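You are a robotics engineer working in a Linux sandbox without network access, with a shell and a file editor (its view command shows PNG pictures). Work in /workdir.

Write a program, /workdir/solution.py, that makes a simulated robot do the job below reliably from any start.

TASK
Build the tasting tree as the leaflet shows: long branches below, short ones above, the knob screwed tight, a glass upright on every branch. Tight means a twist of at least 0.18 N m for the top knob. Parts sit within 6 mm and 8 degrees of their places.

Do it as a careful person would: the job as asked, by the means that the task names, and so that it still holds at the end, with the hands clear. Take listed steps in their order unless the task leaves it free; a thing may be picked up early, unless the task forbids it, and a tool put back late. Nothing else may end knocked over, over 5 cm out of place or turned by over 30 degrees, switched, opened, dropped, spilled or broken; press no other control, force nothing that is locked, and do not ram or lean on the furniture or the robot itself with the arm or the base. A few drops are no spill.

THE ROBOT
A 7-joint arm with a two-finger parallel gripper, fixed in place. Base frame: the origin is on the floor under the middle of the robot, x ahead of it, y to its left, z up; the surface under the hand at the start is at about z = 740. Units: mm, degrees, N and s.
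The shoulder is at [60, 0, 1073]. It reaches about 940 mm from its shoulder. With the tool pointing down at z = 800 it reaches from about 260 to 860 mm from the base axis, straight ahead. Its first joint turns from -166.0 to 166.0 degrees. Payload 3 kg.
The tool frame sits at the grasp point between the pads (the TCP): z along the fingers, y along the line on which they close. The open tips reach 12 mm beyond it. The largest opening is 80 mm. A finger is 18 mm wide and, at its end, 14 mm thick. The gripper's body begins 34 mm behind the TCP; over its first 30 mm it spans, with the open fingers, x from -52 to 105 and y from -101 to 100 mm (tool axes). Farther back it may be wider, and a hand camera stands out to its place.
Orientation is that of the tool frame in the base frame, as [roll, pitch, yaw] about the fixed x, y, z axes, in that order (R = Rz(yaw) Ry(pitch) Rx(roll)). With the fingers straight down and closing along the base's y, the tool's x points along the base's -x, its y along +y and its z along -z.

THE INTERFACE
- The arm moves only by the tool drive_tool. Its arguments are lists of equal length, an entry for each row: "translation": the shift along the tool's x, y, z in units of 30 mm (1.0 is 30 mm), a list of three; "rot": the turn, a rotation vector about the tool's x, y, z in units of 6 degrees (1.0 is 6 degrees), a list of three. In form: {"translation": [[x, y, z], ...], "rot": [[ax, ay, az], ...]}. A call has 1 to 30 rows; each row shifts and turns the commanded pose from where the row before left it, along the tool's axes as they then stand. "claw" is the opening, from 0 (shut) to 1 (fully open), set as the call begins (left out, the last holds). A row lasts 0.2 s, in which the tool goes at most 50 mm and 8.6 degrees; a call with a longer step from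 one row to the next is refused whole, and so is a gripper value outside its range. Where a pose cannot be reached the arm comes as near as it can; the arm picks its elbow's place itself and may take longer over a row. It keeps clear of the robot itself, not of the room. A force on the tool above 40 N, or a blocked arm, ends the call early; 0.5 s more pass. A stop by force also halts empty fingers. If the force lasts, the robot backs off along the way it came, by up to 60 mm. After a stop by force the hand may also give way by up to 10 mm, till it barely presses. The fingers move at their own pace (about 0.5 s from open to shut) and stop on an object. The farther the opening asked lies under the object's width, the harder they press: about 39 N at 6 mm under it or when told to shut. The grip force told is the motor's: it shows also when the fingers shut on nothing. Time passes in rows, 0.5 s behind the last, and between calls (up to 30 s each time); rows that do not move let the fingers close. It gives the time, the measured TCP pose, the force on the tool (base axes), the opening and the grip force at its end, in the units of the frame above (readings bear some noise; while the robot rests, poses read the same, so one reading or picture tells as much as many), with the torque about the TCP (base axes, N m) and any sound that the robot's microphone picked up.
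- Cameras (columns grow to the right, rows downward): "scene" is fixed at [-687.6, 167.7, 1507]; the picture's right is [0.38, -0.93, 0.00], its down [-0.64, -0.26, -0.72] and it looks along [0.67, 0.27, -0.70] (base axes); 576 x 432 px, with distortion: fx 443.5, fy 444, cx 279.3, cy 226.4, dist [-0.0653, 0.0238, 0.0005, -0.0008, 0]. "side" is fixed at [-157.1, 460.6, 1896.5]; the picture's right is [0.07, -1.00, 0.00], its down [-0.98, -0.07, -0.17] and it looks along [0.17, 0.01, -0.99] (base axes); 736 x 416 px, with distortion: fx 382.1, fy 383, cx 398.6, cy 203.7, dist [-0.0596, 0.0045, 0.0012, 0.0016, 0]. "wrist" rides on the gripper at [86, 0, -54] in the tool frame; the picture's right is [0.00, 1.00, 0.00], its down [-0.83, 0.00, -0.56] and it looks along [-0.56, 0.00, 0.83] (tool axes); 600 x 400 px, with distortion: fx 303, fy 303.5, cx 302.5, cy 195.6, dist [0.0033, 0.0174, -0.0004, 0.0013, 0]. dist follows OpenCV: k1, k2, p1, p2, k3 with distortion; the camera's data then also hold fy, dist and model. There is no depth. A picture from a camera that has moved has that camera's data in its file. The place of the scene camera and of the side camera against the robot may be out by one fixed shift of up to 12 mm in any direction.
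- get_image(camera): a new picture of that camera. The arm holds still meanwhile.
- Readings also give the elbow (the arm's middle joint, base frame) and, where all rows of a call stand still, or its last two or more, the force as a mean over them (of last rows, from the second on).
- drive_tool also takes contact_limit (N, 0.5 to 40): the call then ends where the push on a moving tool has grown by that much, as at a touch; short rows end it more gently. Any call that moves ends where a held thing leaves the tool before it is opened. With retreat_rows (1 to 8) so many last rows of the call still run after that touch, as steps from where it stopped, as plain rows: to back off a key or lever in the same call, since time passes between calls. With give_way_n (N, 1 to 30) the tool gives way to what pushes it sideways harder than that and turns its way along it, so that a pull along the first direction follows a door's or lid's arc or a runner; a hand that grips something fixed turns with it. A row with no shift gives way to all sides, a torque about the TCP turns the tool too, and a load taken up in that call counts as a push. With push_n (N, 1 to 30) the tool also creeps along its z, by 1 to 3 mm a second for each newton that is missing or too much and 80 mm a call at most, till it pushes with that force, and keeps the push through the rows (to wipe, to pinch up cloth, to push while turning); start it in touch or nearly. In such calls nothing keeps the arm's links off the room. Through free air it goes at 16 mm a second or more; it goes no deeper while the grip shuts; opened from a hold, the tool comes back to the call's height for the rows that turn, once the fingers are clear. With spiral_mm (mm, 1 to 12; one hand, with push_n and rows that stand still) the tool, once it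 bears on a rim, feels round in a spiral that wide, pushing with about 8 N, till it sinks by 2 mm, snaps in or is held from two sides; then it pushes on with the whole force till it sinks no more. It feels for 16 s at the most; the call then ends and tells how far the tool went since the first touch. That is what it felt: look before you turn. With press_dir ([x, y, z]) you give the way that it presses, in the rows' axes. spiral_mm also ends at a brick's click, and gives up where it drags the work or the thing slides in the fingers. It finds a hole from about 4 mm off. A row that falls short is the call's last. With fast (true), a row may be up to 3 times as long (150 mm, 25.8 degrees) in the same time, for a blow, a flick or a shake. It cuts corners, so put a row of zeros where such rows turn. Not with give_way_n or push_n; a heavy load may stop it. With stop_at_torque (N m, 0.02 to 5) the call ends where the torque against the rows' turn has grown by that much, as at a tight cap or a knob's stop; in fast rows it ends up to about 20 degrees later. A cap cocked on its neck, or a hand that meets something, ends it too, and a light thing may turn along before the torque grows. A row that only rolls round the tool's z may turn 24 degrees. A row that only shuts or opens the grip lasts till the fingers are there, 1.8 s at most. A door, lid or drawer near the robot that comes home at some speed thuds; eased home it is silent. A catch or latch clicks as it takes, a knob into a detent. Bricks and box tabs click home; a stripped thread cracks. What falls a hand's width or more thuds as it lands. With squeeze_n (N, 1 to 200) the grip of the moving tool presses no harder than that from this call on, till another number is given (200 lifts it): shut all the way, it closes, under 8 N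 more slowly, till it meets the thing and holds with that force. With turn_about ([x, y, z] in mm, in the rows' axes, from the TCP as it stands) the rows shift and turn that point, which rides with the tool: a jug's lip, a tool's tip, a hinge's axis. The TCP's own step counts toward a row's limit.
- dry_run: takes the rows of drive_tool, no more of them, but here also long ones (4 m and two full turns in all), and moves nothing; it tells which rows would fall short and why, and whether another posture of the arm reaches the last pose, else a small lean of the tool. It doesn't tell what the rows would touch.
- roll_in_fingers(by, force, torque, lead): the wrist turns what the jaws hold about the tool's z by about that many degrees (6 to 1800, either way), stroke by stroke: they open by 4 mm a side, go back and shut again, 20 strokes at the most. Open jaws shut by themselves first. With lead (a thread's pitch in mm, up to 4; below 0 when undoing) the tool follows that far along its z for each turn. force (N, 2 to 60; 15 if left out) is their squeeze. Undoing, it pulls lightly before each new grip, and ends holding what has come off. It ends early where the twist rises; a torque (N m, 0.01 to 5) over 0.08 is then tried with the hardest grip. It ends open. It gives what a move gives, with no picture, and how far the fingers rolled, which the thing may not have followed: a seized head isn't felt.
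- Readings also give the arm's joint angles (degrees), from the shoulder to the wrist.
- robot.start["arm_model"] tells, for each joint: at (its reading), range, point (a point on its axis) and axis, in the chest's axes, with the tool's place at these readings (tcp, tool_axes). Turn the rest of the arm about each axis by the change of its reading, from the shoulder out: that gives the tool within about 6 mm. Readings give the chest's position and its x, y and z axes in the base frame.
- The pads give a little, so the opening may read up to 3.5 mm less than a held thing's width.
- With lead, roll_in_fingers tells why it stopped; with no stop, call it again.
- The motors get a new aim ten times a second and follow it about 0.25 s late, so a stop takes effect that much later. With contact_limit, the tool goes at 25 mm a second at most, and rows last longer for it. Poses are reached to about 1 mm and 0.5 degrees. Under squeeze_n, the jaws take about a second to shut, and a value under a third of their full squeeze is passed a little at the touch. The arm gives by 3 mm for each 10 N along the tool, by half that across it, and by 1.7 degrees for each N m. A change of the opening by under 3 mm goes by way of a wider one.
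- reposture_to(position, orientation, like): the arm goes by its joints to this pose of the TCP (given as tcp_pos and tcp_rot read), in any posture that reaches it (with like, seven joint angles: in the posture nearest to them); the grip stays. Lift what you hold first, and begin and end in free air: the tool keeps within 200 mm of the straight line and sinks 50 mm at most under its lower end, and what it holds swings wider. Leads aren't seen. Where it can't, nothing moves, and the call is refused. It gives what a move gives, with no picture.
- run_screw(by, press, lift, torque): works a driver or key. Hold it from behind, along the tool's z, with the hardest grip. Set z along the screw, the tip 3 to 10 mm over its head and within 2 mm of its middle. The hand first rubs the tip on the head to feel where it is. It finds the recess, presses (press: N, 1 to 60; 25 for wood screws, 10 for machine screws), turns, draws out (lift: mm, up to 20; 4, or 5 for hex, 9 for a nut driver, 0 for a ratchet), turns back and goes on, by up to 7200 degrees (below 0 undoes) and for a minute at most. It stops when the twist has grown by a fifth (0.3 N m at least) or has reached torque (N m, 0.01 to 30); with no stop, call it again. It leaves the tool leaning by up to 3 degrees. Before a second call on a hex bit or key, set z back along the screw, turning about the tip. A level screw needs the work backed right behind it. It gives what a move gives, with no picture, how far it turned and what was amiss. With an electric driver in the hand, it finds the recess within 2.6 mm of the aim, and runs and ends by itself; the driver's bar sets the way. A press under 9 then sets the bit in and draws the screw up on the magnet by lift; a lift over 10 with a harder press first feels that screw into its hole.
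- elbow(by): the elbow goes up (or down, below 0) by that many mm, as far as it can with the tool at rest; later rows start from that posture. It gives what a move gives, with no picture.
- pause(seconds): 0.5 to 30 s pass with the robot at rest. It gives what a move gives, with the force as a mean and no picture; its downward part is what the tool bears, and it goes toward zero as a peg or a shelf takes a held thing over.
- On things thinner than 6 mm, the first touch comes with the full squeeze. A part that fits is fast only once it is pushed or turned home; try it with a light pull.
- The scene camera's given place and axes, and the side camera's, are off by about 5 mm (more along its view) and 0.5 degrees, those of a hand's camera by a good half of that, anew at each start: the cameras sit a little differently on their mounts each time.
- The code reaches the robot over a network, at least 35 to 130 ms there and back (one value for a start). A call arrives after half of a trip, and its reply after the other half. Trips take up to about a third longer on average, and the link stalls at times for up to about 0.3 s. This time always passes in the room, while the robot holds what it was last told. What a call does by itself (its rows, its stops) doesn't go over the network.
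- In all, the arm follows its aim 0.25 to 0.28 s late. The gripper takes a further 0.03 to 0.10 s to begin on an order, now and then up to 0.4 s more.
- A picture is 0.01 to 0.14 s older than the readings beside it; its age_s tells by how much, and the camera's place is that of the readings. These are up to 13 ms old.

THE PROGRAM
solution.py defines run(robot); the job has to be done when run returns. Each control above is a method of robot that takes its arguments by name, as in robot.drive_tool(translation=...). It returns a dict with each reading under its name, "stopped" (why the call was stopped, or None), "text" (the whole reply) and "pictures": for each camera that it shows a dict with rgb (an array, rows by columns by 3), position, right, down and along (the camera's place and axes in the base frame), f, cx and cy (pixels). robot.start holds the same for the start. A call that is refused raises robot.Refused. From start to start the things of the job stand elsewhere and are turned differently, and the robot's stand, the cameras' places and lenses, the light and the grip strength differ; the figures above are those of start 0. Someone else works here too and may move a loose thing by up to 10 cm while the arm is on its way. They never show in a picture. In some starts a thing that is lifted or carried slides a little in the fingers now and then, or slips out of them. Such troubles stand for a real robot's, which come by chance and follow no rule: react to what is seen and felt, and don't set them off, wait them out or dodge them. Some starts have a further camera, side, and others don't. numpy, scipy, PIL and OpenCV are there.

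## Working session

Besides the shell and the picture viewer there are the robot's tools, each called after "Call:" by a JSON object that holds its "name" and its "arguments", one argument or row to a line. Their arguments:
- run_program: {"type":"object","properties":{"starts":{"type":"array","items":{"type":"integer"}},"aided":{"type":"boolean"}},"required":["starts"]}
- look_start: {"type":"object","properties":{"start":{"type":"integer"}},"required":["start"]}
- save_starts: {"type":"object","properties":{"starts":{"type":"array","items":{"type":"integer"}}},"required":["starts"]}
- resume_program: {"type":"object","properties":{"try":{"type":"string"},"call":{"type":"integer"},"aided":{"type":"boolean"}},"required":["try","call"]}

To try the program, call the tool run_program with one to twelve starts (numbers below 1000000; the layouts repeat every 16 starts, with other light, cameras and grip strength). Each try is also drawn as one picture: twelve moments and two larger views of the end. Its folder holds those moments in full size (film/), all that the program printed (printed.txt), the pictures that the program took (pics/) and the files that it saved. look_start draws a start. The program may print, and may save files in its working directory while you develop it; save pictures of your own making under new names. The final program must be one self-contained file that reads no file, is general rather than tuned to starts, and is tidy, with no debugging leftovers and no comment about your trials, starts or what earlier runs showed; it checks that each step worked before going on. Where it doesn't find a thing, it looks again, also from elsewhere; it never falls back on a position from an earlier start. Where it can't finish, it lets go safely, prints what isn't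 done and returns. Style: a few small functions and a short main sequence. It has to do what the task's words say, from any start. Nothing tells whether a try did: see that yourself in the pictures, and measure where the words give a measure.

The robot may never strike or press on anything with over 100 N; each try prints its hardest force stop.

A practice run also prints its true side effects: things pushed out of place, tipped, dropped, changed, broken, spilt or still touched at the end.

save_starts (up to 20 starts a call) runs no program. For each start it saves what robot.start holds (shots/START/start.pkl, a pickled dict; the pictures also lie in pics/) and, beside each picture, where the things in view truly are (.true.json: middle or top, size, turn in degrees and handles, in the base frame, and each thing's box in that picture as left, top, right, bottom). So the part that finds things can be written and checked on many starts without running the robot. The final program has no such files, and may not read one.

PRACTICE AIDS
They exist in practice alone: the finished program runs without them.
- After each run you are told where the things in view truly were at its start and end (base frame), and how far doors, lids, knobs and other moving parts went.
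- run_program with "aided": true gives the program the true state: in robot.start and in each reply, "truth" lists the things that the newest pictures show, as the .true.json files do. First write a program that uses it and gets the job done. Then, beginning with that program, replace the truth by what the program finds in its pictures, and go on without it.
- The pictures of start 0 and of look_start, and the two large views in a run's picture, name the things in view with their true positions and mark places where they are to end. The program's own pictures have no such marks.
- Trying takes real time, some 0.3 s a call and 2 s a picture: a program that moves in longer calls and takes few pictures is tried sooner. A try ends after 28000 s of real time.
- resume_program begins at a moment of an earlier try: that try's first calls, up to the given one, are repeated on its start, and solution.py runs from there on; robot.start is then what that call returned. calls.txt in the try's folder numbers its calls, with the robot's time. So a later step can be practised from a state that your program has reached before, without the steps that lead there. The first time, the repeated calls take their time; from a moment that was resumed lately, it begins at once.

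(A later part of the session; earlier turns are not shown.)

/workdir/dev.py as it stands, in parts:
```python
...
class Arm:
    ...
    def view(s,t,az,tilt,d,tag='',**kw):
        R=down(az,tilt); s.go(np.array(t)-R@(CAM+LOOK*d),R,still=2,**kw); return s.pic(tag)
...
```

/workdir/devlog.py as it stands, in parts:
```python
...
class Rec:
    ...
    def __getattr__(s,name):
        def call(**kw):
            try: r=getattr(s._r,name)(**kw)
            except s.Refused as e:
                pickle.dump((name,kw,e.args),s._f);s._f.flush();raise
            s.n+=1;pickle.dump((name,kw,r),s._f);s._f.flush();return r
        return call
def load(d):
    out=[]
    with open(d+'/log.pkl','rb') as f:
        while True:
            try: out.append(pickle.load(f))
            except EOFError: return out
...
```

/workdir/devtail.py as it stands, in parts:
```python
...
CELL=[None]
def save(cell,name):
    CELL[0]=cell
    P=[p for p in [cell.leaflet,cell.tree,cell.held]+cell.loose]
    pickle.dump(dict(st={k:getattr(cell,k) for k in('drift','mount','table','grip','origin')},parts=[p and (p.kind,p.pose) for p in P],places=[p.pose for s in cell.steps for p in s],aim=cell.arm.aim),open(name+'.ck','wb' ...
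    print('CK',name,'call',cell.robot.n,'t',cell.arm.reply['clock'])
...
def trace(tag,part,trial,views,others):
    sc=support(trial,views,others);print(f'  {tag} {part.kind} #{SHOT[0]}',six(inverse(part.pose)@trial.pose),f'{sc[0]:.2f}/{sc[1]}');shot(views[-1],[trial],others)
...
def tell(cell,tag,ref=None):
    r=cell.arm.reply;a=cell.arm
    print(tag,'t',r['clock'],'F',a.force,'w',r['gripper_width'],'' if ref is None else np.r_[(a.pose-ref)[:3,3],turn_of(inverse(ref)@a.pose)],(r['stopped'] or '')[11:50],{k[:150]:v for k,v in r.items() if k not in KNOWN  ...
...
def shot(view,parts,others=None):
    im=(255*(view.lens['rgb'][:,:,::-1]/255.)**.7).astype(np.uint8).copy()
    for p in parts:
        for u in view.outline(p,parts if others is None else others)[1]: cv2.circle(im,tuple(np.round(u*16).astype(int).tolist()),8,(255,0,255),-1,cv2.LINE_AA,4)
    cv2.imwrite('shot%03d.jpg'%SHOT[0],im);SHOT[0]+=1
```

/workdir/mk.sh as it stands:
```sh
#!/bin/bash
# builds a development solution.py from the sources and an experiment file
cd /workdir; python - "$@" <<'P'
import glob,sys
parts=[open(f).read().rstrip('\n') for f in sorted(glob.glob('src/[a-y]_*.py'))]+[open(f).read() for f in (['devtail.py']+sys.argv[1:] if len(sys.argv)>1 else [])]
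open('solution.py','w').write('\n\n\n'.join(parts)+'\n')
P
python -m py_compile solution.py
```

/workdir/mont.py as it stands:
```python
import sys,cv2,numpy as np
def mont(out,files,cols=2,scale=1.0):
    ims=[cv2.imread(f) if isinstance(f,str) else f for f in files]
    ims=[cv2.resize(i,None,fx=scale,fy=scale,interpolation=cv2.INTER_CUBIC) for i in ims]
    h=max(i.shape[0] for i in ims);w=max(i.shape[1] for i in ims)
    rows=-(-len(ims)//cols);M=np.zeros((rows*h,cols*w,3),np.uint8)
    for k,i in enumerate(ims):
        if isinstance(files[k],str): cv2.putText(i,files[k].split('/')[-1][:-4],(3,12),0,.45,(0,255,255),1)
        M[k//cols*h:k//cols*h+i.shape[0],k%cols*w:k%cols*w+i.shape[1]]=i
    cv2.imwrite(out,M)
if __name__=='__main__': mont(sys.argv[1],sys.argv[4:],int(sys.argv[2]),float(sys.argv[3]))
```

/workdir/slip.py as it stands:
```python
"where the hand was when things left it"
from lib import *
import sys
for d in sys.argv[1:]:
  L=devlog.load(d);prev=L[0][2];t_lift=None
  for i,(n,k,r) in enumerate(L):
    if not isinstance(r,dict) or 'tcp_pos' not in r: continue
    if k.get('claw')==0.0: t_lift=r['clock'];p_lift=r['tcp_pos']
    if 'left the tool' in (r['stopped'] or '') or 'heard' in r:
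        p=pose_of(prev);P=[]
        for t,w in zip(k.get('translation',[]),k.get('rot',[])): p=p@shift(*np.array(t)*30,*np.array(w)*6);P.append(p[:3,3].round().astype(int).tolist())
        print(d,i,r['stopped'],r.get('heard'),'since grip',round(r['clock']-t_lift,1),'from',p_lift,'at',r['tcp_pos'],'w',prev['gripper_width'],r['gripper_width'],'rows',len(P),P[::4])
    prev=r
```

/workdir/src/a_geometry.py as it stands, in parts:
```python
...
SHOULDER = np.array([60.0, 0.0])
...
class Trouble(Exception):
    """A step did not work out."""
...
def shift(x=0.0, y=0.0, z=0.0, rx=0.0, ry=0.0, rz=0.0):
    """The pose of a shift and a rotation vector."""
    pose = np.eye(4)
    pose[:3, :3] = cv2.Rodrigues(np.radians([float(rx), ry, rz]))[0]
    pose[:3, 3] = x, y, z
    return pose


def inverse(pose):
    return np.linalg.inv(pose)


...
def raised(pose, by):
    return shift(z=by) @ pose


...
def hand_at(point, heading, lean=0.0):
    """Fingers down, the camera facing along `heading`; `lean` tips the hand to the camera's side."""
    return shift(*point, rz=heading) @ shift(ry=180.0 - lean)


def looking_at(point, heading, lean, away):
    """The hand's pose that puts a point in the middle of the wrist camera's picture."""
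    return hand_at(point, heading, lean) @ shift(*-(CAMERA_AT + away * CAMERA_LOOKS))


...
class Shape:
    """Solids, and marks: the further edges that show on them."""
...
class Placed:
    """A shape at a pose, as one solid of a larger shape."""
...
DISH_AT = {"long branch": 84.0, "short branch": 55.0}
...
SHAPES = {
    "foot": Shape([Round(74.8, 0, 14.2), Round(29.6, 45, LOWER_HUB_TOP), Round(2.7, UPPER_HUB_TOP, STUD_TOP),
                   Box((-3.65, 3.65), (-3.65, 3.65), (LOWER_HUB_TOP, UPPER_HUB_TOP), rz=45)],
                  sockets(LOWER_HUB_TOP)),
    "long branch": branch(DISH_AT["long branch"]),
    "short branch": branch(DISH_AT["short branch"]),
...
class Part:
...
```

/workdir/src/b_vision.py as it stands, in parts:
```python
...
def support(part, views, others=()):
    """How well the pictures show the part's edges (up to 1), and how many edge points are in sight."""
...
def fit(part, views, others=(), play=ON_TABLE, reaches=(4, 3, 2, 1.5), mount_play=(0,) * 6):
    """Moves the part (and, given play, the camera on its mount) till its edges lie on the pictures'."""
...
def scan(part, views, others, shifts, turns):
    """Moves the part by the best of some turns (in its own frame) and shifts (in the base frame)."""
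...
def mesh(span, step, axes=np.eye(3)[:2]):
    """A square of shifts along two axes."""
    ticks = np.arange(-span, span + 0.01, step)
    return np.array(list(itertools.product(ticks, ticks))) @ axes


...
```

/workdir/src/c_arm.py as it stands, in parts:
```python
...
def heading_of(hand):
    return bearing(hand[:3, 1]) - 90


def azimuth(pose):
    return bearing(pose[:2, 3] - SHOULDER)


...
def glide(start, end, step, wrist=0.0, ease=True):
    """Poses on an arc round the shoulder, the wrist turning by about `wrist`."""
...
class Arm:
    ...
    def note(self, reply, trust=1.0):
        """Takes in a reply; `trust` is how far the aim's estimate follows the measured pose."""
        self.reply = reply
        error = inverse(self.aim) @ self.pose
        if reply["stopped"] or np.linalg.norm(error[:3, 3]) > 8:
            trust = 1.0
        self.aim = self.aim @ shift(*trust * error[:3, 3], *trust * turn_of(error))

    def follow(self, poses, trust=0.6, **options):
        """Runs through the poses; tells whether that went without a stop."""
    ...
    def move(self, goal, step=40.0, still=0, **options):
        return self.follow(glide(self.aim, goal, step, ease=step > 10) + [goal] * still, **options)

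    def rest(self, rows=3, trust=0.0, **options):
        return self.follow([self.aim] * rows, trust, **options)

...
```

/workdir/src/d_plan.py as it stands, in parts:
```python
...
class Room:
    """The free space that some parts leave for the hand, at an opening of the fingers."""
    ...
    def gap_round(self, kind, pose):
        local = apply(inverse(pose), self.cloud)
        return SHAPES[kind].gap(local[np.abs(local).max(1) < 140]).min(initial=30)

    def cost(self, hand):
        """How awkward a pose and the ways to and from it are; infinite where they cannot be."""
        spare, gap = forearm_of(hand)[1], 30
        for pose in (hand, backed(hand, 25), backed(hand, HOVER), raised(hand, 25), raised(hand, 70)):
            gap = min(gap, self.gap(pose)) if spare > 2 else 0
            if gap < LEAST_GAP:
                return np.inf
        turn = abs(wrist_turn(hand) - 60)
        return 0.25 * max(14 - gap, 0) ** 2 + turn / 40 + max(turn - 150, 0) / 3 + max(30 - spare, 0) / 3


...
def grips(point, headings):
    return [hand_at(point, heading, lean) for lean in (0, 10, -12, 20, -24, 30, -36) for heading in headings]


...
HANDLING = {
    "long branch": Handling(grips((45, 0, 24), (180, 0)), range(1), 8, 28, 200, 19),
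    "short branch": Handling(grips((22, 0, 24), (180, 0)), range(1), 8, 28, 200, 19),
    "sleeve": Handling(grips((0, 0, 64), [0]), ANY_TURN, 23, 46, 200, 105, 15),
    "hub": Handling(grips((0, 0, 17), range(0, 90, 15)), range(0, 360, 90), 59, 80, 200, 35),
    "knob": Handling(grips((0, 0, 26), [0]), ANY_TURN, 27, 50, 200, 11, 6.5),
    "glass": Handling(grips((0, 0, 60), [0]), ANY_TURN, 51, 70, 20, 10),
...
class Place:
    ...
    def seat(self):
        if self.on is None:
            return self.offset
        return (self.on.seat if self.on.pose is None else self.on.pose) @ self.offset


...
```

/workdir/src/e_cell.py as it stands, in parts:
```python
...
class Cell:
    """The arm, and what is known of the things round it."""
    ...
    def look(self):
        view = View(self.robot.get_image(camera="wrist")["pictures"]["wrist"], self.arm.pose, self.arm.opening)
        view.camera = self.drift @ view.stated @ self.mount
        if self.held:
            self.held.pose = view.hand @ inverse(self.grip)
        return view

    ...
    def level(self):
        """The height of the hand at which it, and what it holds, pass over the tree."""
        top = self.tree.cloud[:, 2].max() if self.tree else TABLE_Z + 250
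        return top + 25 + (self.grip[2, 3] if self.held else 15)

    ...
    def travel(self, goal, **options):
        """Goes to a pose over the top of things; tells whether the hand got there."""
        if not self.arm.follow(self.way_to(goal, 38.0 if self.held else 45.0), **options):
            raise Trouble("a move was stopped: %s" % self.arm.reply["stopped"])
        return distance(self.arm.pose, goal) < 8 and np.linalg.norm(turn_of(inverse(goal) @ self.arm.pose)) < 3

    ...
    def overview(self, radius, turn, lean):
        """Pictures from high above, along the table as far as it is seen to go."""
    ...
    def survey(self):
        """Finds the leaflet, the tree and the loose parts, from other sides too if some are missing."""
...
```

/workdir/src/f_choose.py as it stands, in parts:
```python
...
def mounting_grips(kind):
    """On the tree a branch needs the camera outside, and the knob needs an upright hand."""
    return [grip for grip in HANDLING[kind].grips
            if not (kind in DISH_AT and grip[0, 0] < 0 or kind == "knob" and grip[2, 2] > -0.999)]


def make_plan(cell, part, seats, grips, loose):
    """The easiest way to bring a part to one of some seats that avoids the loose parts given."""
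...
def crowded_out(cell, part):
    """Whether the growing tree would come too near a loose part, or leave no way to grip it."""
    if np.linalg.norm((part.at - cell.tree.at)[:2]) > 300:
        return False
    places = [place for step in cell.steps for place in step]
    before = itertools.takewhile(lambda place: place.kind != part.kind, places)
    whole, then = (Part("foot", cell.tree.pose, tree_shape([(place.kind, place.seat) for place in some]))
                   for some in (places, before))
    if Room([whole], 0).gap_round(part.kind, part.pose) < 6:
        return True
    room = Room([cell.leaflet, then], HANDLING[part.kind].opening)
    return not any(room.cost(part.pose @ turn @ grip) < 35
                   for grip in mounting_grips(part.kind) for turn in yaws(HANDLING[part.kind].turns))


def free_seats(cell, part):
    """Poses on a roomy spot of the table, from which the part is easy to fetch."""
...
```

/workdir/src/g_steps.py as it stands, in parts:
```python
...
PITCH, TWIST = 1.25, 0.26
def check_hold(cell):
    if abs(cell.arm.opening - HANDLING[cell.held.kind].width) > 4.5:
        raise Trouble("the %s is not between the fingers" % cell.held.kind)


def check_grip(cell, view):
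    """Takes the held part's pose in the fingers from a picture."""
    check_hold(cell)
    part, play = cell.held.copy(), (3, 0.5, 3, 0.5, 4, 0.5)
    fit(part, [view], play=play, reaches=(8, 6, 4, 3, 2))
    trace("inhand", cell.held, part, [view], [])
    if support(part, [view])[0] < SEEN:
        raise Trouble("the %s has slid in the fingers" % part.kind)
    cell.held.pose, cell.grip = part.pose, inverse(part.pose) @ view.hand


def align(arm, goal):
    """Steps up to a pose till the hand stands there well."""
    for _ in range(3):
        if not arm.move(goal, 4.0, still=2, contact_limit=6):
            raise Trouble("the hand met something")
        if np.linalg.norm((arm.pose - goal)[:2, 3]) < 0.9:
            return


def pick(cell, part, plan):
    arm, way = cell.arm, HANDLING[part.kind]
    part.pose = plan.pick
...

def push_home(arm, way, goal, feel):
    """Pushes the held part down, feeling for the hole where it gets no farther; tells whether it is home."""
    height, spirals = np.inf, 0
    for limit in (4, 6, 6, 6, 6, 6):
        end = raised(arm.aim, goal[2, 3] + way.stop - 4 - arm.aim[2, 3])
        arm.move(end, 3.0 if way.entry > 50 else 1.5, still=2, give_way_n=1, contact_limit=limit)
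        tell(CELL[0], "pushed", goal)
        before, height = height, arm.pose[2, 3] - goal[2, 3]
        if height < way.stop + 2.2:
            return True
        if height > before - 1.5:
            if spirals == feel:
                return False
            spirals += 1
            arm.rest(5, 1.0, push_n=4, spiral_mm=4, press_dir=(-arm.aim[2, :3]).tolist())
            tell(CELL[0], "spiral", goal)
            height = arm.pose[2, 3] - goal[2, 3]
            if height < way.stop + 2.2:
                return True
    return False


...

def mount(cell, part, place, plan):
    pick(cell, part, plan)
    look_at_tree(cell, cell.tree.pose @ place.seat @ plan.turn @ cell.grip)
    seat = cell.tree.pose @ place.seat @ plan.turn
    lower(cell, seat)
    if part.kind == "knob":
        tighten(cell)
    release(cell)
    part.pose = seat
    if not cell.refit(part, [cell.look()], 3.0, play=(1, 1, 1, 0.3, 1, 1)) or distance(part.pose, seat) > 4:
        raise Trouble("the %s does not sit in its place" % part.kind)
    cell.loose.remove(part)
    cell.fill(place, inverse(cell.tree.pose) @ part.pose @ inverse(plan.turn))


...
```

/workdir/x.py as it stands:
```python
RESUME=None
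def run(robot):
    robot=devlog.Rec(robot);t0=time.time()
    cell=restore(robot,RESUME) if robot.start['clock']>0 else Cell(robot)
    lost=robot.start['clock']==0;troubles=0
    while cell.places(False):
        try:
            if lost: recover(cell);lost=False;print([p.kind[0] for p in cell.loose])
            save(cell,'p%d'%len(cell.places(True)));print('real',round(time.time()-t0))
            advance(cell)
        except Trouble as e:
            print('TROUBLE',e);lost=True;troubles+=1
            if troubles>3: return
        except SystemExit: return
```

```bash
cd /workdir; python - <<'E'
s=open('src/g_steps.py').read()
a=s.index("def check_grip");b=s.index("def align")
s=s[:a]+'''def check_grip(cell, view):
    """Takes the held part's pose in the fingers from a picture; it may have slid or swung there."""
    check_hold(cell)
    kind, rated = cell.held.kind, []
    shape = Shape([Placed(SHAPES[kind], inverse(cell.grip))])
    for search in (False, True):
        held = Part(kind, view.hand, shape)
        if search:
            shifts = mesh(12, 1.0, np.array([[0, 0, 1.0], view.hand[:3, 0] / 2])) - [0, 0, 9]
            scan(held, [view], [], shifts, [shift(ry=angle) for angle in range(-36, 37, 3)])
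        fit(held, [view], play=(3, 0.5, 3, 0.5, 4, 1), reaches=(8, 6, 4, 3, 2))
        rated.append((support(held, [view])[0] - 0.03 * search, held.pose @ inverse(cell.grip)))
        if rated[0][0] > 0.6:
            break
    score, pose = max(rated, key=lambda pair: pair[0])
    trace("inhand", cell.held, Part(kind, pose), [view], [])
    if score < 0.35:
        raise Trouble("the %s is not seen in the fingers" % kind)
    cell.held.pose, cell.grip = pose, inverse(pose) @ view.hand


'''+s[b:]
a=s.index("def push_home");b=s.index("def mount")
s=s[:a]+'''def push_home(cell, seat):
    """Pushes the held part down, feeling for the hole where it gets no farther; tells whether it is home."""
    arm, kind = cell.arm, cell.held.kind
    way, height, spirals = HANDLING[kind], np.inf, 0 if kind == "glass" else 2
    for limit in (4, 6, 6, 6, 6, 6):
        upright = seat @ shift(ry=-0.7 * (kind in DISH_AT))
        upright[:3, 3] = (arm.aim @ inverse(cell.grip))[:3, 3]
        end = raised(upright, seat[2, 3] + way.stop - 4 - upright[2, 3])
        poses = glide(upright @ cell.grip, end @ cell.grip, 3.0 if way.entry > 50 else 1.5, ease=False)
        arm.follow(poses + poses[-1:], give_way_n=1, contact_limit=limit)
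        tell(cell, "pushed", seat @ cell.grip)
        before, height = height, (arm.pose @ inverse(cell.grip) - seat)[2, 3] - way.stop
        if height > max(before - 1.5, 6 - way.stop, 2.2):
            if not spirals:
                return False
            spirals -= 1
            arm.rest(5, 1.0, push_n=4, spiral_mm=4, press_dir=(-arm.aim[2, :3]).tolist())
            tell(cell, "spiral", seat @ cell.grip)
            height = (arm.pose @ inverse(cell.grip) - seat)[2, 3] - way.stop
        if height < 2.2:
            return True
    return False


def lower(cell, seat):
    """Brings the held part down on its seat."""
    arm, kind = cell.arm, cell.held.kind
    entry = HANDLING[kind].entry
    cell.travel(raised(seat @ cell.grip, max(cell.level() - (seat @ cell.grip)[2, 3], entry + 8)))
    for _ in range(4):
        if not arm.move(raised(seat @ cell.grip, entry + 8), 5.0, contact_limit=5):
            raise Trouble("the %s met something over the tree" % kind)
        check_grip(cell, cell.look())
        align(arm, raised(seat @ cell.grip, entry + 4))
        if push_home(cell, seat):
            return
    raise Trouble("the %s would not go in" % kind)


def tighten(cell):
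    """Grips the knob afresh on its stud, and rolls it down till it is tight twice running."""
    arm, stops = cell.arm, 0
    hand = hand_at((arm.pose @ inverse(cell.grip))[:3, 3] + HANDLING["knob"].grips[0][:3, 3], heading_of(arm.aim))
    arm.rest(3, claw=0.5)
    align(arm, hand)
    arm.rest(5, claw=0.0)
    check_hold(cell)
    arm.follow([arm.aim @ shift(rz=min(15 * row, 60)) for row in range(1, 7)], 1.0, push_n=4, stop_at_torque=0.1)
    tell(cell, "started", hand)
    for _ in range(8):
        arm.note(cell.robot.roll_in_fingers(by=1080, force=15, lead=PITCH, torque=TWIST))
        tell(cell, "roll", hand)
        stops = stops + 1 if "torque asked" in (arm.reply["stopped"] or "") else 0
        if stops == 2:
            return
    raise Trouble("the knob does not get tight")


'''+s[b:]
open('src/g_steps.py','w').write(s)

s=open('src/d_plan.py').read()
s=s.replace('''    def cost(self, hand):''','''    def gap_over(self, kind, pose):
        """The least gap round a part that is lifted straight up from a pose."""
        return min(self.gap_round(kind, raised(pose, height)) for height in range(10, 200, 12))

    def cost(self, hand):''')
s=s.replace("grips((0, 0, 17), range(0, 90, 15))","grips((0, 0, 16), range(0, 90, 15))").replace("grips((0, 0, 26), [0])","grips((0, 0, 24), [0])")
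open('src/d_plan.py','w').write(s)
s=open('src/f_choose.py').read()
s=s.replace('''    if Room([whole], 0).gap_round(part.kind, part.pose) < 6:
        return True
    room = Room([cell.leaflet, then], HANDLING[part.kind].opening)
    return not any(''','''    room = Room([cell.leaflet, then], HANDLING[part.kind].opening)
    if Room([whole], 0).gap_round(part.kind, part.pose) < 6 or room.gap_over(part.kind, part.pose) < 6:
        return True
    return not any(''')
s=s.replace('''    return [grip for grip in HANDLING[kind].grips
            if not (kind in DISH_AT and grip[0, 0] < 0 or kind == "knob" and grip[2, 2] > -0.999)]''','''    return [grip for grip in HANDLING[kind].grips if not (kind in DISH_AT and grip[0, 0] < 0)]''')
s=s.replace("On the tree a branch needs the camera outside, and the knob needs an upright hand.","On the tree a branch needs the camera outside.")
open('src/f_choose.py','w').write(s)
E
./mk.sh x.py
```

```text
(no output)
```

Call:
{"name": "run_program", "arguments": {
  "starts": [2]
}}

```text
start 2: the program ran to its end; ended at 1113 s after 448 calls; force stops 0; side effects: none; picture: runs/021_start2/film.png
truly, at the start (base frame, mm): tree foot middle [479.0, 417.0, 827.0], turned -136.0 degrees; trunk sleeve middle [319.0, 453.0, 775.0], turned 158.0 degrees; upper hub middle [352.0, 356.0, 752.0], turned 38.0 degrees; long branch middle [74.0, 587.0, 755.0], turned 11.0 degrees; tasting glass middle [501.0, 184.0, 774.0], turned 151.0 degrees; long branch middle [165.0, 651.0, 755.0], turned 129.0 degrees; tasting glass middle [562.0, 104.0, 774.0], turned 148.0 degrees; long branch middle [243.0, 691.0, 755.0], turned 131.0 degrees; tasting glass middle [815.0, 50.0, 774.0], turned -164.0 degrees; long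 branch middle [394.0, 789.0, 755.0], turned 104.0 degrees; tasting glass middle [552.0, 261.0, 774.0], turned -105.0 degrees; short branch middle [463.0, 637.0, 755.0], turned 79.0 degrees; tasting glass middle [721.0, 256.0, 774.0], turned 140.0 degrees; short branch middle [217.0, 481.0, 755.0], turned 118.0 degrees; tasting glass middle [684.0, 36.0, 774.0], turned -157.0 degrees; short branch middle [287.0, 546.0, 755.0], turned -50.0 degrees
truly, at the end (base frame, mm): tree foot middle [479.0, 417.0, 827.0], turned -136.0 degrees; trunk sleeve middle [480.0, 416.0, 844.0], turned 139.0 degrees; upper hub middle [480.0, 416.0, 891.0], turned -1.0 degrees; long branch middle [532.0, 468.0, 804.0], turned 44.0 degrees; tasting glass middle [407.0, 493.0, 826.0], turned -164.0 degrees; long branch middle [427.0, 365.0, 804.0], turned -136.0 degrees; tasting glass middle [479.0, 339.0, 921.0], turned 176.0 degrees; long branch middle [531.0, 364.0, 804.0], turned -46.0 degrees; tasting glass middle [404.0, 417.0, 921.0], turned -104.0 degrees; long branch middle [428.0, 469.0, 804.0], turned 134.0 degrees; tasting glass middle [555.0, 340.0, 826.0], turned -59.0 degrees; short branch middle [479.0, 357.0, 899.0], turned -91.0 degrees; tasting glass middle [557.0, 492.0, 826.0], turned -70.0 degrees; short branch middle [539.0, 415.0, 899.0], turned -1.0 degrees; tasting glass middle [480.0, 493.0, 921.0], turned -112.0 degrees; short branch middle [421.0, 417.0, 899.0], turned 179.0 degrees
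 0.   0.11] 0.63/1601
  inhand glass #82 [ 0.47  0.29  0.1  -0.03  0.02 -0.01] 0.69/108
pushed t 957.5 F [0.1 0.9 1.3] w 49.7 [ 1.35  0.13 -0.01  0.06 -0.27 -0.14] row 14: the force on the tool changed b 
  refit glass #83 [-2.39  0.82 -0.36 -0.05 -1.08  0.  ] 0.65/100
CK p15 call 377 t 961.8
real 1737
  refit glass #84 [-1.18  1.34  0.    0.    0.    0.  ] 0.77/128
shut t 980.5 F [-0.01 -0.14  0.  ] w 48.8 [ 0.27 -0.3   1.04 -0.2   0.   -0.1 ]  
  inhand glass #85 [ 0.98 -0.06 -0.08 -0.03 -0.38 -0.  ] 0.68/87
  refit foot #86 [0.6  0.87 0.   0.   0.   0.22] 0.66/1677
  inhand glass #87 [-1.04 -0.19  0.67  0.13  0.35  0.  ] 0.73/88
pushed t 998.5 F [ 0.6 -1.1  1.5] w 48.8 [-0.08 -0.38  1.95 -0.15  0.12  0.13] row 11: the force on the tool changed b 
  refit glass #88 [-1.07  0.28  1.66 -0.15 -0.93  0.  ] 0.80/100
CK p16 call 396 t 1002.8
real 1784
  refit glass #89 [-2.23  1.24  0.    0.    0.    0.  ] 0.81/128
shut t 1016.0 F [ 0.15  0.05 -0.07] w 48.7 [-0.67 -0.54 -1.56  0.2   0.1   0.1 ]  
  inhand glass #90 [ 0.69  0.05 -0.1  -0.03 -0.36  0.  ] 0.66/90
  refit foot #91 [-0.1  -1.58  0.    0.    0.    0.3 ] 0.72/905
  inhand glass #92 [-0.69 -0.14  0.25 -0.01  0.11 -0.  ] 0.70/92
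pushed t 1034.7 F [0.2 0.4 0.9] w 48.7 [-0.02 -0.31  0.36 -0.05 -0.15 -0.13] row 12: the force on the tool changed b 
  refit glass #93 [ 1.06 -0.3  -1.06  0.17  1.01  0.  ] 0.75/100
CK p17 call 413 t 1039.1
real 1827
  refit glass #94 [0.8  1.94 0.   0.   0.   0.  ] 0.76/62
shut t 1052.1 F [ 0.11  0.38 -0.04] w 50.6 [ 1.17 -0.45 -1.16 -0.02 -0.1   0.16]  
  inhand glass #95 [ 0.45 -0.64  0.08 -0.23  0.12  0.16] 0.72/93
  refit foot #96 [0.32 0.43 0.   0.   0.   0.25] 0.71/1120
  inhand glass #97 [ 0.04  0.14 -0.09 -0.12 -0.12  0.08] 0.72/93
pushed t 1071.6 F [ 0.6 -0.8  0.3] w 50.6 [ 0.07  0.01 -0.09  0.12  0.07  0.09] row 14: the force on the tool changed b 
  refit glass #98 [ 0.12 -2.41 -0.36 -0.06  0.12 -0.  ] 0.76/62
CK p18 call 430 t 1075.9
real 1872
  refit glass #99 [-2.11  0.8   0.    0.    0.    0.  ] 0.82/128
shut t 1088.8 F [ 0.03 -0.02  1.31] w 50.4 [-0.62 -1.02  0.14  0.    0.2  -0.  ]  
  inhand glass #100 [ 0.41 -0.21  0.21 -0.04 -0.33 -0.  ] 0.62/90
  refit foot #101 [ 0.26 -0.63  0.    0.    0.    0.25] 0.59/1410
  inhand glass #102 [ 0.31 -0.32 -0.34 -0.05 -0.03  0.  ] 0.73/89
pushed t 1109.0 F [0.4 0.1 1.4] w 50.4 [ 0.32  0.25  1.36  0.11  0.26 -0.05] row 11: the force on the tool changed b 
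  refit glass #103 [-0.11  0.85  0.16 -0.19  0.44 -0.  ] 0.70/100
```

```bash
cd /workdir; f=runs/021_start2/printed.txt; grep -vE "^(CK|shut|  refit|  inhand)" $f | sed 's/row [0-9]*: the force on the tool chang.*/stop/' | cut -c1-125 | head -75; python slip.py runs/021_start2; awk '/inhand/' $f | tr -d '[]' | awk '{n=NF; if (($(n-6))^2+($(n-4))^2>4 || $(n)+0<0.5) print}'
```

```text
  calibrate foot #0 [-3.91 -5.3   0.66  0.    0.   -0.33] 0.70/1563
moving a hub aside
set down t 63.4 F [-0.1  0.1 -0.3] w 58.9 [-0.07  0.78  0.3  -0.1  -0.   -0.  ] stop
moving a short branch aside
set down t 98.6 F [1.  0.5 0. ] w 7.7 [ 0.04  0.03 -0.1   0.1  -0.2   0.25] stop
['k', 's', 'l', 's', 'l', 's', 'g', 'g', 'g', 'l', 'l', 'g', 'g', 'g', 's', 'g', 'g', 'h', 's']
real 159
pushed t 142.9 F [ 0.5 -0.6 -0.5] w 7.9 [-0.87  1.01 17.71  0.06  0.67 -0.2 ] stop
pushed t 146.3 F [ 1.2  0.3 -0.9] w 7.9 [-0.47  0.61  0.51  0.06  0.57 -0.2 ] stop
real 238
pushed t 190.2 F [ 1.   0.3 -0.6] w 7.5 [ 0.4   0.51 19.36  0.04  0.69 -0.08] stop
pushed t 191.5 F [-0.5 -0.7  0.1] w 7.5 [ 0.3   0.51 18.76  0.05  0.39  0.02] stop
spiral t 196.3 F [-0.49 -0.38  1.02] w 7.5 [-0.8   0.01  0.86  0.07 -0.21  0.11] row 5: it sank and bears again, or is h {'th
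real 345
pushed t 233.5 F [-0.2 -0.3 -0.5] w 7.6 [-0.04 -0.22 18.39 -0.17  0.58 -0.16] stop
pushed t 237.1 F [ 0.  -1.   0.3] w 7.6 [-0.54  0.28  1.29 -0.17  0.28 -0.16] stop
real 425
moving a long branch aside
set down t 269.9 F [-0.8  0.1  0.1] w 7.7 [ 0.06 -0.14  0.3  -0.27 -0.1  -0.12] stop
real 484
pushed t 316.0 F [-0.9 -0.8 -0.1] w 7.7 [ 0.71 -0.78 18.74 -0.14  0.49 -0.33] stop
pushed t 317.5 F [-0.2  0.2 -1.3] w 7.7 [ 0.61 -0.38 16.64 -0.11  0.09  0.46] stop
pushed t 318.8 F [ 0.  -0.6 -0.1] w 7.7 [ 0.61 -0.48 16.24  0.21  0.29 -0.04] stop
spiral t 323.4 F [-0.88 -0.02  1.71] w 7.7 [-0.39  0.12  1.74  0.19 -0.    0.46] row 5: it sank and bears again, or is h {'th
real 598
pushed t 365.8 F [ 0.9 -0.5 -1.1] w 23.3 [ 0.82 -0.26 10.87 -0.3   0.44  0.17]  
real 670
pushed t 400.5 F [ 0.5 -0.7  0. ] w 58.8 [-0.26  0.24  0.23 -0.15 -0.08 -0.02] stop
real 738
pushed t 430.7 F [ 0.2 -0.4  0.8] w 26.9 [-0.46  0.51  5.14  0.1  -0.07  0.12] stop
started t 439.4 F [-0.77 -3.72  3.82] w 27.1 [ 0.41  0.14  0.2  -0.32 -0.07 60.1 ]  
roll t 501.6 F [-0.08  0.25 -0.06] w 42.0 [ -0.39  -0.26  -2.3   -0.14   0.02 160.  ]  {'fingers rolled': 1000.0, 'strokes': 
roll t 561.4 F [-0.13 -0.01  0.09] w 42.1 [  0.01  -0.86  -5.4   -0.28  -0.82 160.8 ]  {'fingers rolled': 900.0, 'strokes': 6
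roll t 594.9 F [ 0.07  0.05 -0.03] w 42.1 [ -0.19  -0.56  -5.2    0.07  -0.12 -26.6 ] t the wrist rose to the torque asked fo
roll t 606.5 F [-0.22  0.11 -0.07] w 42.1 [ -0.19  -0.56  -5.     0.08  -0.12 -23.9 ] t the wrist rose to the torque asked fo
real 1104
pushed t 644.1 F [0.9 1.3 0.7] w 7.5 [ 0.09  0.06  2.25 -0.16  0.62 -0.34] stop
real 1190
pushed t 684.8 F [-0.3  0.   0.9] w 7.9 [ 0.06 -0.39  2.16 -0.09  0.7  -0.22] stop
real 1255
pushed t 719.9 F [-0.3  0.   1.2] w 7.4 [ 0.6  -0.26  2.78 -0.12  0.81  0.07] stop
pushed t 721.2 F [ 0.6 -0.4  0.8] w 7.4 [ 0.5  -0.26  2.78 -0.12  0.61  0.17] stop
pushed t 722.3 F [ 0.1 -0.6  0.4] w 7.4 [ 0.6  -0.26  2.78 -0.12  0.61  0.17] stop
pushed t 723.6 F [-0.1 -0.5  1.3] w 7.4 [ 0.5  -0.26  2.78 -0.12  0.61  0.17] stop
pushed t 724.8 F [ 0.9 -0.2  1.1] w 7.4 [ 0.6  -0.16  2.78 -0.12  0.61  0.17] stop
pushed t 726.0 F [ 0.  -0.4  0.9] w 7.4 [ 0.6  -0.16  2.78 -0.12  0.61  0.17] stop
pushed t 730.5 F [-0.3 -0.5  0.6] w 7.4 [ 0.89 -0.01 19.66 -0.21  0.65  0.08] stop
pushed t 731.6 F [ 0.5  0.5 -0.4] w 7.4 [ 0.69 -0.11 19.36 -0.21  0.65  0.08] stop
spiral t 736.5 F [-0.92 -0.49  1.41] w 7.4 [ 0.09 -0.21  2.36 -0.11  0.14  0.17] row 5: it sank and bears again, or is h {'th
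pushed t 737.8 F [0.4 0.7 0.6] w 7.4 [ 0.09 -0.21  2.46  0.19  0.45  0.17] stop
pushed t 738.9 F [-0.5 -0.1  1. ] w 7.4 [ 0.09 -0.21  2.46  0.19  0.45  0.17] stop
pushed t 740.2 F [ 0.  -0.2  1.5] w 7.4 [ 0.09 -0.21  2.46  0.19  0.45  0.17] stop
pushed t 741.3 F [0.4 0.2 1.1] w 7.4 [ 0.09 -0.21  2.46  0.19  0.45  0.17] stop
pushed t 746.0 F [ 0.  -0.7  0.1] w 7.4 [ 0.51  0.05 18.67  0.18  0.42 -0.16] stop
pushed t 749.3 F [-0.6 -0.1  0.2] w 7.4 [ 0.21  0.05  2.27  0.18  0.32 -0.16] stop
real 1413
pushed t 787.9 F [-0.5 -0.4  0.4] w 7.7 [-0.1  -0.6   1.9   0.2   0.71  0.02] stop
real 1505
pushed t 830.6 F [ 0.7 -1.1  1.3] w 51.7 [ 0.78  0.49  0.81 -0.31  0.06 -0.27] stop
real 1565
pushed t 872.4 F [-0.3 -0.8  2. ] w 49.2 [-0.07  0.24  1.09  0.05 -0.18  0.13] stop
real 1623
pushed t 913.1 F [-1.   0.5  1.4] w 50.8 [ 1.2   0.2  -0.14  0.26 -0.23  0.09] stop
real 1673
pushed t 957.5 F [0.1 0.9 1.3] w 49.7 [ 1.35  0.13 -0.01  0.06 -0.27 -0.14] stop
real 1737
pushed t 998.5 F [ 0.6 -1.1  1.5] w 48.8 [-0.08 -0.38  1.95 -0.15  0.12  0.13] stop
real 1784
pushed t 1034.7 F [0.2 0.4 0.9] w 48.7 [-0.02 -0.31  0.36 -0.05 -0.15 -0.13] stop
real 1827
pushed t 1071.6 F [ 0.6 -0.8  0.3] w 50.6 [ 0.07  0.01 -0.09  0.12  0.07  0.09] stop
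real 1872
pushed t 1109.0 F [0.4 0.1 1.4] w 50.4 [ 0.32  0.25  1.36  0.11  0.26 -0.05] stop
```

View /workdir/runs/021_start2/film.png

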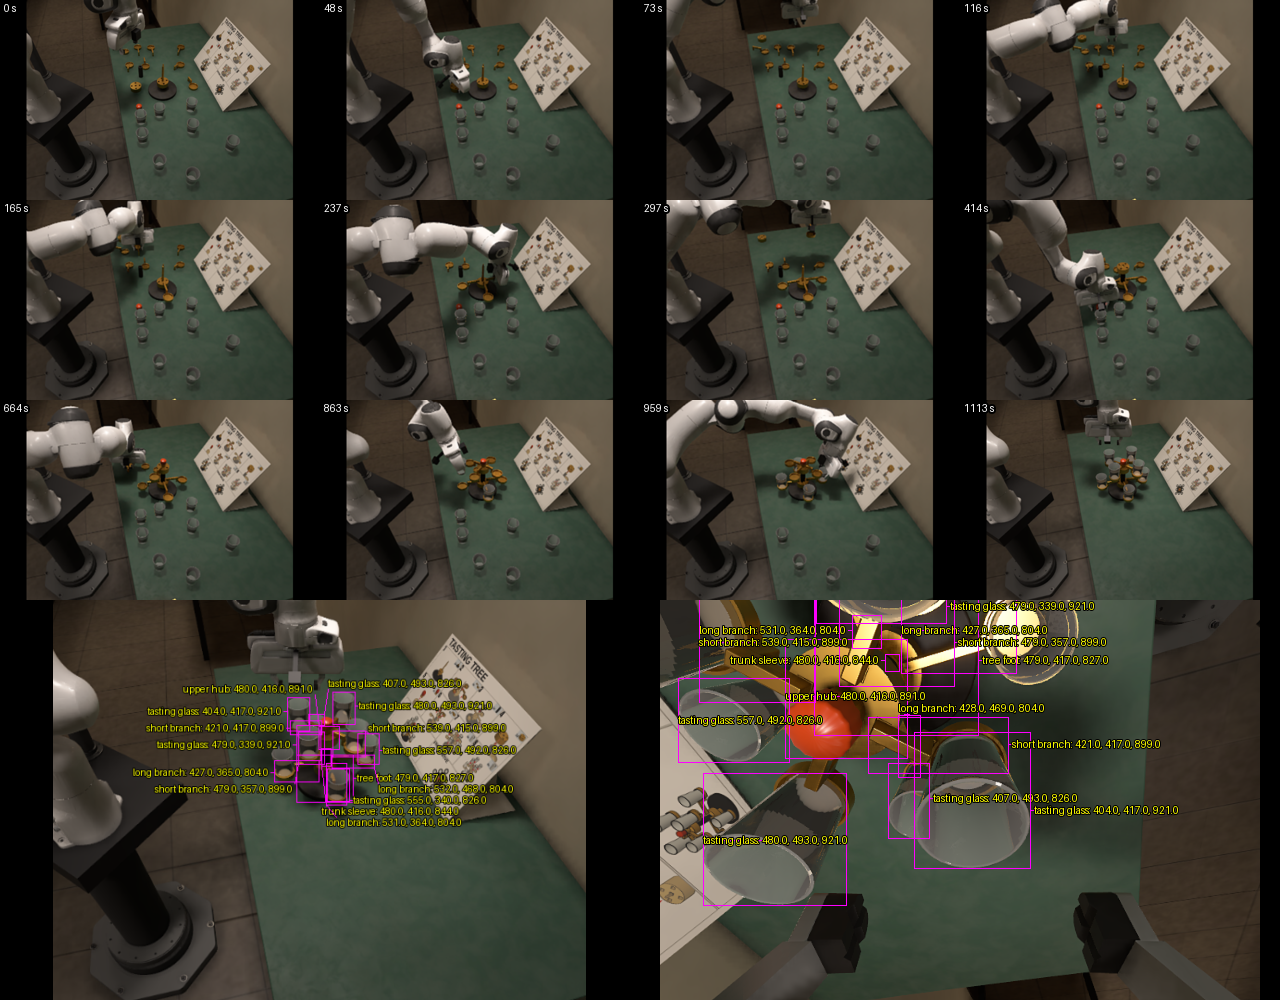

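```bash
cd /workdir; cat > times.py <<'E'
from lib import *
import sys
L=devlog.load(sys.argv[1]);T=[float(l.split()[1]) for l in open(sys.argv[1]+'/calls.txt')];acc=collections.defaultdict(lambda:[0,0,0]);prev=0;last=''
for (n,k,r),t in zip(L[1:],T):
    rows=len(k.get('translation',[]));key=n
    if n=='drive_tool':
        key='spiral' if 'spiral_mm' in k else 'push' if 'give_way_n' in k else 'guarded%g'%k['contact_limit'] if 'contact_limit' in k else 'claw' if 'claw' in k and not np.any(np.abs(k['translation'])>1e-6) else 'move'
    own=rows*.2+.6 if n=='drive_tool' else 0
    if n=='dry_run' or last=='get_image': key+=' after '+last
    a=acc[key];a[0]+=1;a[1]+=t-prev;a[2]+=own;prev=t;last=n
for k,a in sorted(acc.items()): print(f'{k:32s} n={a[0]:3d} clock={a[1]:6.1f} rows={a[2]:6.1f}')
E
python times.py runs/021_start2; grep -E "^(CK|real)" runs/021_start2/printed.txt | paste - - | awk '{printf "%s:%s/%s ", $2,$6,$8}'; nproc; uptime
```

```text
claw                             n= 46 clock=  81.2 rows=  68.8
dry_run after dry_run            n= 24 clock=   1.7 rows=   0.0
dry_run after get_image          n= 22 clock=  45.3 rows=   0.0
get_image                        n= 92 clock=   5.8 rows=   0.0
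guarded3                         n=  3 clock=   6.9 rows=   8.8
guarded4                         n=  3 clock=  11.3 rows=  11.4
guarded4 after get_image         n= 22 clock=  78.7 rows=  74.8
guarded5                         n= 25 clock=  84.0 rows=  84.6
guarded6                         n= 10 clock=  11.9 rows=  12.2
guarded6 after get_image         n= 21 clock=  30.8 rows=  28.0
move                             n=109 clock= 408.2 rows= 404.8
move after get_image             n= 26 clock=  75.4 rows=  60.4
push                             n= 38 clock=  90.8 rows= 132.0
roll_in_fingers                  n=  4 clock= 167.1 rows=   0.0
spiral                           n=  3 clock=  14.3 rows=   4.8
p0:103.0/159 p1:150.7/238 p2:200.7/345 p3:241.4/425 p3:274.2/484 p4:327.8/598 p5:370.1/670 p6:404.9/738 p7:610.8/1104 p8:648.5/1190 p9:689.1/1255 p10:753.6/1413 p11:792.2/1505 p12:835.0/1565 p13:876.8/1623 p14:917.5/1673 p15:961.8/1737 p16:1002.8/1784 p17:1039.1/1827 p18:1075.9/1872 2
 21:45:41 up  3:37,  0 users,  load average: 0.11, 0.05, 0.01
```

```bash
cd /workdir; f=runs/021_start2/printed.txt; grep -E "short branch|refit hub|refit knob|refit glass|shut t (6|7)" $f | cut -c1-100 | sed -n '3,60p'
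```

```text
moving a short branch aside
  refit short branch #3 [ 2.01 -1.73  0.    0.    0.    2.92] 0.80/202
  refit short branch #4 [-0.7   0.53  0.    0.    0.    0.2 ] 0.76/221
  refit hub #32 [-0.37  0.09  0.    0.    0.    0.17] 0.83/197
  refit hub #36 [ 0.04  0.17 -0.51 -0.01 -0.23 -0.07] 0.71/180
  refit knob #37 [0.19 1.19 0.   0.   0.   0.  ] 0.74/69
  refit knob #41 [-0.24  0.14 -0.32 -0.01 -0.08 -0.  ] 0.62/62
  refit short branch #42 [ 0.48 -1.5   0.    0.    0.   -0.68] 0.75/233
shut t 623.1 F [ 0.07 -0.06  0.05] w 7.5 [-1.14  0.05  0.84 -0.2   0.1   0.11]  
  inhand short branch #43 [-0.49  0.31 -0.3   0.15  0.47  0.26] 0.70/149
  inhand short branch #45 [ 0.37  0.28  0.99  0.19  0.35 -0.08] 0.61/149
  refit short branch #46 [-0.09  0.36  0.16 -0.05  0.53 -0.32] 0.68/211
  refit short branch #47 [ 0.47 -0.45  0.    0.    0.    0.32] 0.76/223
shut t 665.9 F [-0.06 -0.14  0.06] w 7.9 [ 0.46 -0.09 -0.96  0.1   0.    0.02]  
  inhand short branch #48 [ 0.31 -0.47 -0.88  0.31  0.18  0.32] 0.71/151
  inhand short branch #50 [ 0.33  0.37  1.46 -0.07  0.7  -0.18] 0.63/153
  refit short branch #51 [ 0.42 -0.8   1.16 -0.06 -0.02 -0.01] 0.71/218
  refit short branch #52 [-0.59 -0.03  0.    0.    0.    3.12] 0.80/233
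shut t 699.5 F [-0.07 -0.17  0.26] w 7.4 [ 1.27  0.54  0.94 -0.3  -0.    0.17]  
  inhand short branch #53 [-0.88  0.55 -0.2   0.13  0.87 -0.1 ] 0.72/148
  inhand short branch #55 [ 0.16 -0.06  1.23  0.13  0.03 -0.09] 0.62/146
  inhand short branch #56 [0.48 0.   0.   0.21 0.06 0.1 ] 0.64/149
  inhand short branch #57 [-0.27 -0.2   0.06 -0.01  0.13 -0.17] 0.65/142
  refit short branch #58 [-0.47 -0.31 -0.24  0.06  0.45  0.22] 0.66/211
  refit short branch #59 [ 0.2  -0.07  0.    0.    0.    0.04] 0.77/227
shut t 766.2 F [-0.12  0.12  0.06] w 7.7 [-0.17 -0.54  2.14  0.   -0.1   0.2 ]  
  inhand short branch #60 [-0.3  -0.17  0.32  0.16  0.45 -0.11] 0.71/149
  inhand short branch #62 [ 0.32  0.21  0.65 -0.06  0.32  0.23] 0.65/148
  refit short branch #63 [-0.31 -0.03  0.92  0.06  0.46 -0.07] 0.66/217
  refit glass #64 [-0.9   0.79  0.    0.    0.    0.  ] 0.72/129
  refit glass #68 [-1.81 -0.72  0.69  0.01 -0.73 -0.  ] 0.71/100
  refit glass #69 [-0.42  2.08  0.    0.    0.   -0.  ] 0.71/129
  refit glass #73 [-1.5  -0.28  1.16  0.   -0.79  0.  ] 0.75/100
  refit glass #74 [-0.63  1.17  0.    0.    0.    0.  ] 0.77/78
  refit glass #78 [ 0.65 -2.02 -0.25 -0.    0.4  -0.  ] 0.79/62
  refit glass #79 [-2.53  0.69  0.    0.    0.    0.  ] 0.72/129
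  refit glass #83 [-2.39  0.82 -0.36 -0.05 -1.08  0.  ] 0.65/100
  refit glass #84 [-1.18  1.34  0.    0.    0.    0.  ] 0.77/128
  refit glass #88 [-1.07  0.28  1.66 -0.15 -0.93  0.  ] 0.80/100
  refit glass #89 [-2.23  1.24  0.    0.    0.    0.  ] 0.81/128
  refit glass #93 [ 1.06 -0.3  -1.06  0.17  1.01  0.  ] 0.75/100
  refit glass #94 [0.8  1.94 0.   0.   0.   0.  ] 0.76/62
  refit glass #98 [ 0.12 -2.41 -0.36 -0.06  0.12 -0.  ] 0.76/62
  refit glass #99 [-2.11  0.8   0.    0.    0.    0.  ] 0.82/128
  refit glass #103 [-0.11  0.85  0.16 -0.19  0.44 -0.  ] 0.70/100
```

```bash
cd /workdir; cat > e2.py <<'E'
def run(robot):
    robot=devlog.Rec(robot);cell=CELL[0]=Cell(robot);arm=cell.arm
    for i in range(3):
        try: cell.survey();break
        except Trouble as e: print(e)
    save(cell,'s');done=[]
    for kind,h in [('glass',50),('long branch',200),('short branch',200),('glass',90),('sleeve',90),('knob',90),('short branch',90),('glass',140),('hub',200),('long branch',90),('glass',200),('short branch',200),('glass',260)]:
        try:
            for part in [p for p in cell.loose if p.kind==kind and p not in done]:
                seats=free_seats(cell,part);plan=make_plan(cell,part,seats,HANDLING[kind].grips,[p for p in cell.loose if p is not part])
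                if plan: break
            pick(cell,part,plan);seat=seats[plan.index]@plan.turn;goal=raised(seat@cell.grip,h)
            d=np.cross([0,0,1],np.r_[seat[:2,3]-SHOULDER,0]);d/=np.linalg.norm(d)
            cell.travel(shift(*-60*d)@goal)
            arm.follow([shift(*(t-60)*d)@goal for t in (25,55,85,110,120)],claw=(HANDLING[kind].width+5)/80)
            heard=arm.reply.get('heard');part.pose=seat;cell.held=None;cell.loose.append(part);done.append(part)
            cell.travel(looking_at(seat[:3,3],azimuth(seat),-20,330),claw=1.0);v=cell.look();shot(v,[])
            t=robot.last.get('truth') or []
            print(kind,h,heard,seat[:2,3],[(x['name'],x['centre'],x['tilt']) for x in t if np.hypot(*(np.array(x['centre'][:2])-seat[:2,3]))<150 and kind.split()[-1] in x['name']])
        except Exception as e:
            print(kind,h,'failed',repr(e));cell.held=None
    save(cell,'e');cell.overview(495,0,-17);cell.overview(600,60,-25)
E
sed -i 's/s.n+=1;pickle.dump((name,kw,r),s._f)/s.n+=1;s.last=r;pickle.dump((name,kw,r),s._f)/' devlog.py; ./mk.sh e2.py
```

```text
(no output)
```

Call:
{"name": "run_program", "arguments": {
  "starts": [3],
  "aided": true
}}

```text
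start 3: the program ran to its end; ended at 365 s after 160 calls; force stops 0; side effects: tr knob on the floor; tr glass long was dropped, not set down; tr glass short was dropped, not set down; tr long was dropped, not set down; tr hub was dropped, not set down; tr glass short was dropped, not set down; picture: runs/022_start3/film.png
truly, at the start (base frame, mm): tree foot middle [139.0, 613.0, 827.0], turned 161.0 degrees; trunk sleeve middle [217.0, 762.0, 775.0], turned 44.0 degrees; upper hub middle [-12.0, 512.0, 752.0], turned -7.0 degrees; long branch middle [-330.0, 419.0, 755.0], turned 174.0 degrees; tasting glass middle [282.0, 568.0, 774.0], turned 83.0 degrees; long branch middle [-259.0, 529.0, 755.0], turned 177.0 degrees; tasting glass middle [287.0, 482.0, 774.0], turned 1.0 degrees; long branch middle [-228.0, 600.0, 755.0], turned 176.0 degrees; tasting glass middle [382.0, 404.0, 774.0], turned 80.0 degrees; long branch middle [-198.0, 725.0, 755.0], turned -150.0 degrees; tasting glass middle [504.0, 492.0, 774.0], turned 169.0 degrees; short branch middle [-42.0, 420.0, 755.0], turned -6.0 degrees; tasting glass middle [359.0, 768.0, 774.0], turned 179.0 degrees; short branch middle [-86.0, 615.0, 755.0], turned 180.0 degrees; tasting glass middle [375.0, 551.0, 774.0], turned 13.0 degrees; short branch middle [154.0, 430.0, 755.0], turned 17.0 degrees
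truly, at the end (base frame, mm): tree foot middle [139.0, 613.0, 827.0], turned 161.0 degrees; trunk sleeve middle [561.0, 458.0, 751.0], turned -67.0 degrees; upper hub middle [-42.0, 518.0, 752.0], turned 89.0 degrees; long branch middle [-330.0, 419.0, 755.0], turned 174.0 degrees; tasting glass middle [282.0, 568.0, 774.0], turned 83.0 degrees; long branch middle [-148.0, 493.0, 755.0], turned 102.0 degrees; tasting glass middle [528.0, 545.0, 774.0], turned 1.0 degrees; long branch middle [-148.0, 640.0, 757.0], turned 160.0 degrees; tasting glass middle [678.0, 390.0, 774.0], turned 64.0 degrees; long branch middle [-198.0, 725.0, 755.0], turned -150.0 degrees; tasting glass middle [524.0, 398.0, 774.0], turned 169.0 degrees; short branch middle [38.0, 440.0, 755.0], turned -10.0 degrees; tasting glass middle [359.0, 768.0, 774.0], turned 179.0 degrees; short branch middle [-87.0, 615.0, 755.0], turned 179.0 degrees; tasting glass middle [449.0, 488.0, 774.0], turned -3.0 degrees; short branch middle [154.0, 430.0, 755.0], turned 17.0 degrees
0, 493.0, 755.0], 0), ('short branch', [-42.0, 420.0, 755.0], 0)]
  refit short branch #5 [ 7.04 -5.34  0.    0.    0.    0.09] 0.13/232
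short branch 200 failed Trouble('the short branch is not where it was')
  refit glass #6 [0.18 0.32 0.   0.   0.   0.  ] 0.78/128
shut t 112.9 F [0.08 0.08 0.03] w 50.3 [-0.78 -0.7   0.4  -0.1   0.1   0.2 ]  
glass 90 None [480. 440.] [('tasting glass', [524.0, 398.0, 774.0], 0)]
  refit sleeve #8 [0.25 0.15 0.   0.   0.   0.  ] 0.64/105
shut t 138.4 F [0.08 0.06 0.04] w 23.8 [ 0.26  0.11  0.2  -0.3  -0.3  -0.  ]  
sleeve 90 None [560. 540.] [('trunk sleeve', [561.0, 458.0, 751.0], 90)]
  refit knob #10 [ 0.67 -2.09  0.    0.    0.   -0.  ] 0.75/70
shut t 172.0 F [-0.09 -0.15 -0.14] w 26.8 [ 0.28 -0.35 -0.3  -0.04 -0.1   0.2 ]  
knob 90 thud [380. 440.] []
  refit short branch #12 [2.73 2.73 0.   0.   0.   4.37] 0.03/231
short branch 90 failed Trouble('the short branch is not where it was')
  refit glass #13 [0.66 0.55 0.   0.   0.   0.  ] 0.73/128
shut t 214.9 F [-0.13 -0.15  0.04] w 50.6 [-0.12 -0.38 -0.3  -0.    0.1  -0.  ]  
glass 140 thud [480. 580.] [('tasting glass', [528.0, 545.0, 774.0], 0), ('tasting glass', [375.0, 551.0, 774.0], 0)]
  refit hub #15 [1.03 0.69 0.   0.   0.   0.08] 0.85/197
shut t 239.1 F [ 0.24 -0.21  0.35] w 58.6 [-0.62 -0.2   0.4  -0.2   0.   -0.19]  
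hub 200 thud [-100.  500.] [('upper hub', [-42.0, 518.0, 752.0], 0)]
  refit long branch #17 [ 1.11 -0.69  0.    0.    0.   -0.73] 0.76/246
shut t 263.2 F [-0.12  0.1   0.24] w 7.7 [-0.21  0.33  0.2  -0.1  -0.1   0.26]  
long branch 90 thud [-217.46  554.92] [('long branch', [-148.0, 493.0, 755.0], 0), ('long branch', [-148.0, 640.0, 757.0], 2), ('short branch', [-87.0, 615.0, 755.0], 0)]
  refit glass #19 [-0.18 -0.94  0.    0.    0.    0.  ] 0.74/129
shut t 291.4 F [0.07 0.02 0.02] w 51.6 [-0.59  0.71  1.7  -0.   -0.3  -0.  ]  
glass 200 thud [560. 460.] [('tasting glass', [528.0, 545.0, 774.0], 0), ('tasting glass', [678.0, 390.0, 774.0], 0), ('tasting glass', [524.0, 398.0, 774.0], 0)]
  refit short branch #21 [3.07 6.43 0.   0.   0.   0.09] 0.02/233
short branch 200 failed Trouble('the short branch is not where it was')
  refit glass #22 [0.09 0.08 0.   0.   0.   0.  ] 0.77/128
shut t 333.3 F [ 0.03 -0.11 -0.16] w 48.9 [ 0.27 -0.13  0.1   0.2  -0.3  -0.2 ]  
glass 260 thud [400. 520.] [('tasting glass', [282.0, 568.0, 774.0], 0), ('tasting glass', [528.0, 545.0, 774.0], 0), ('tasting glass', [449.0, 488.0, 774.0], 0)]
CK e call 144 t 342.7
```

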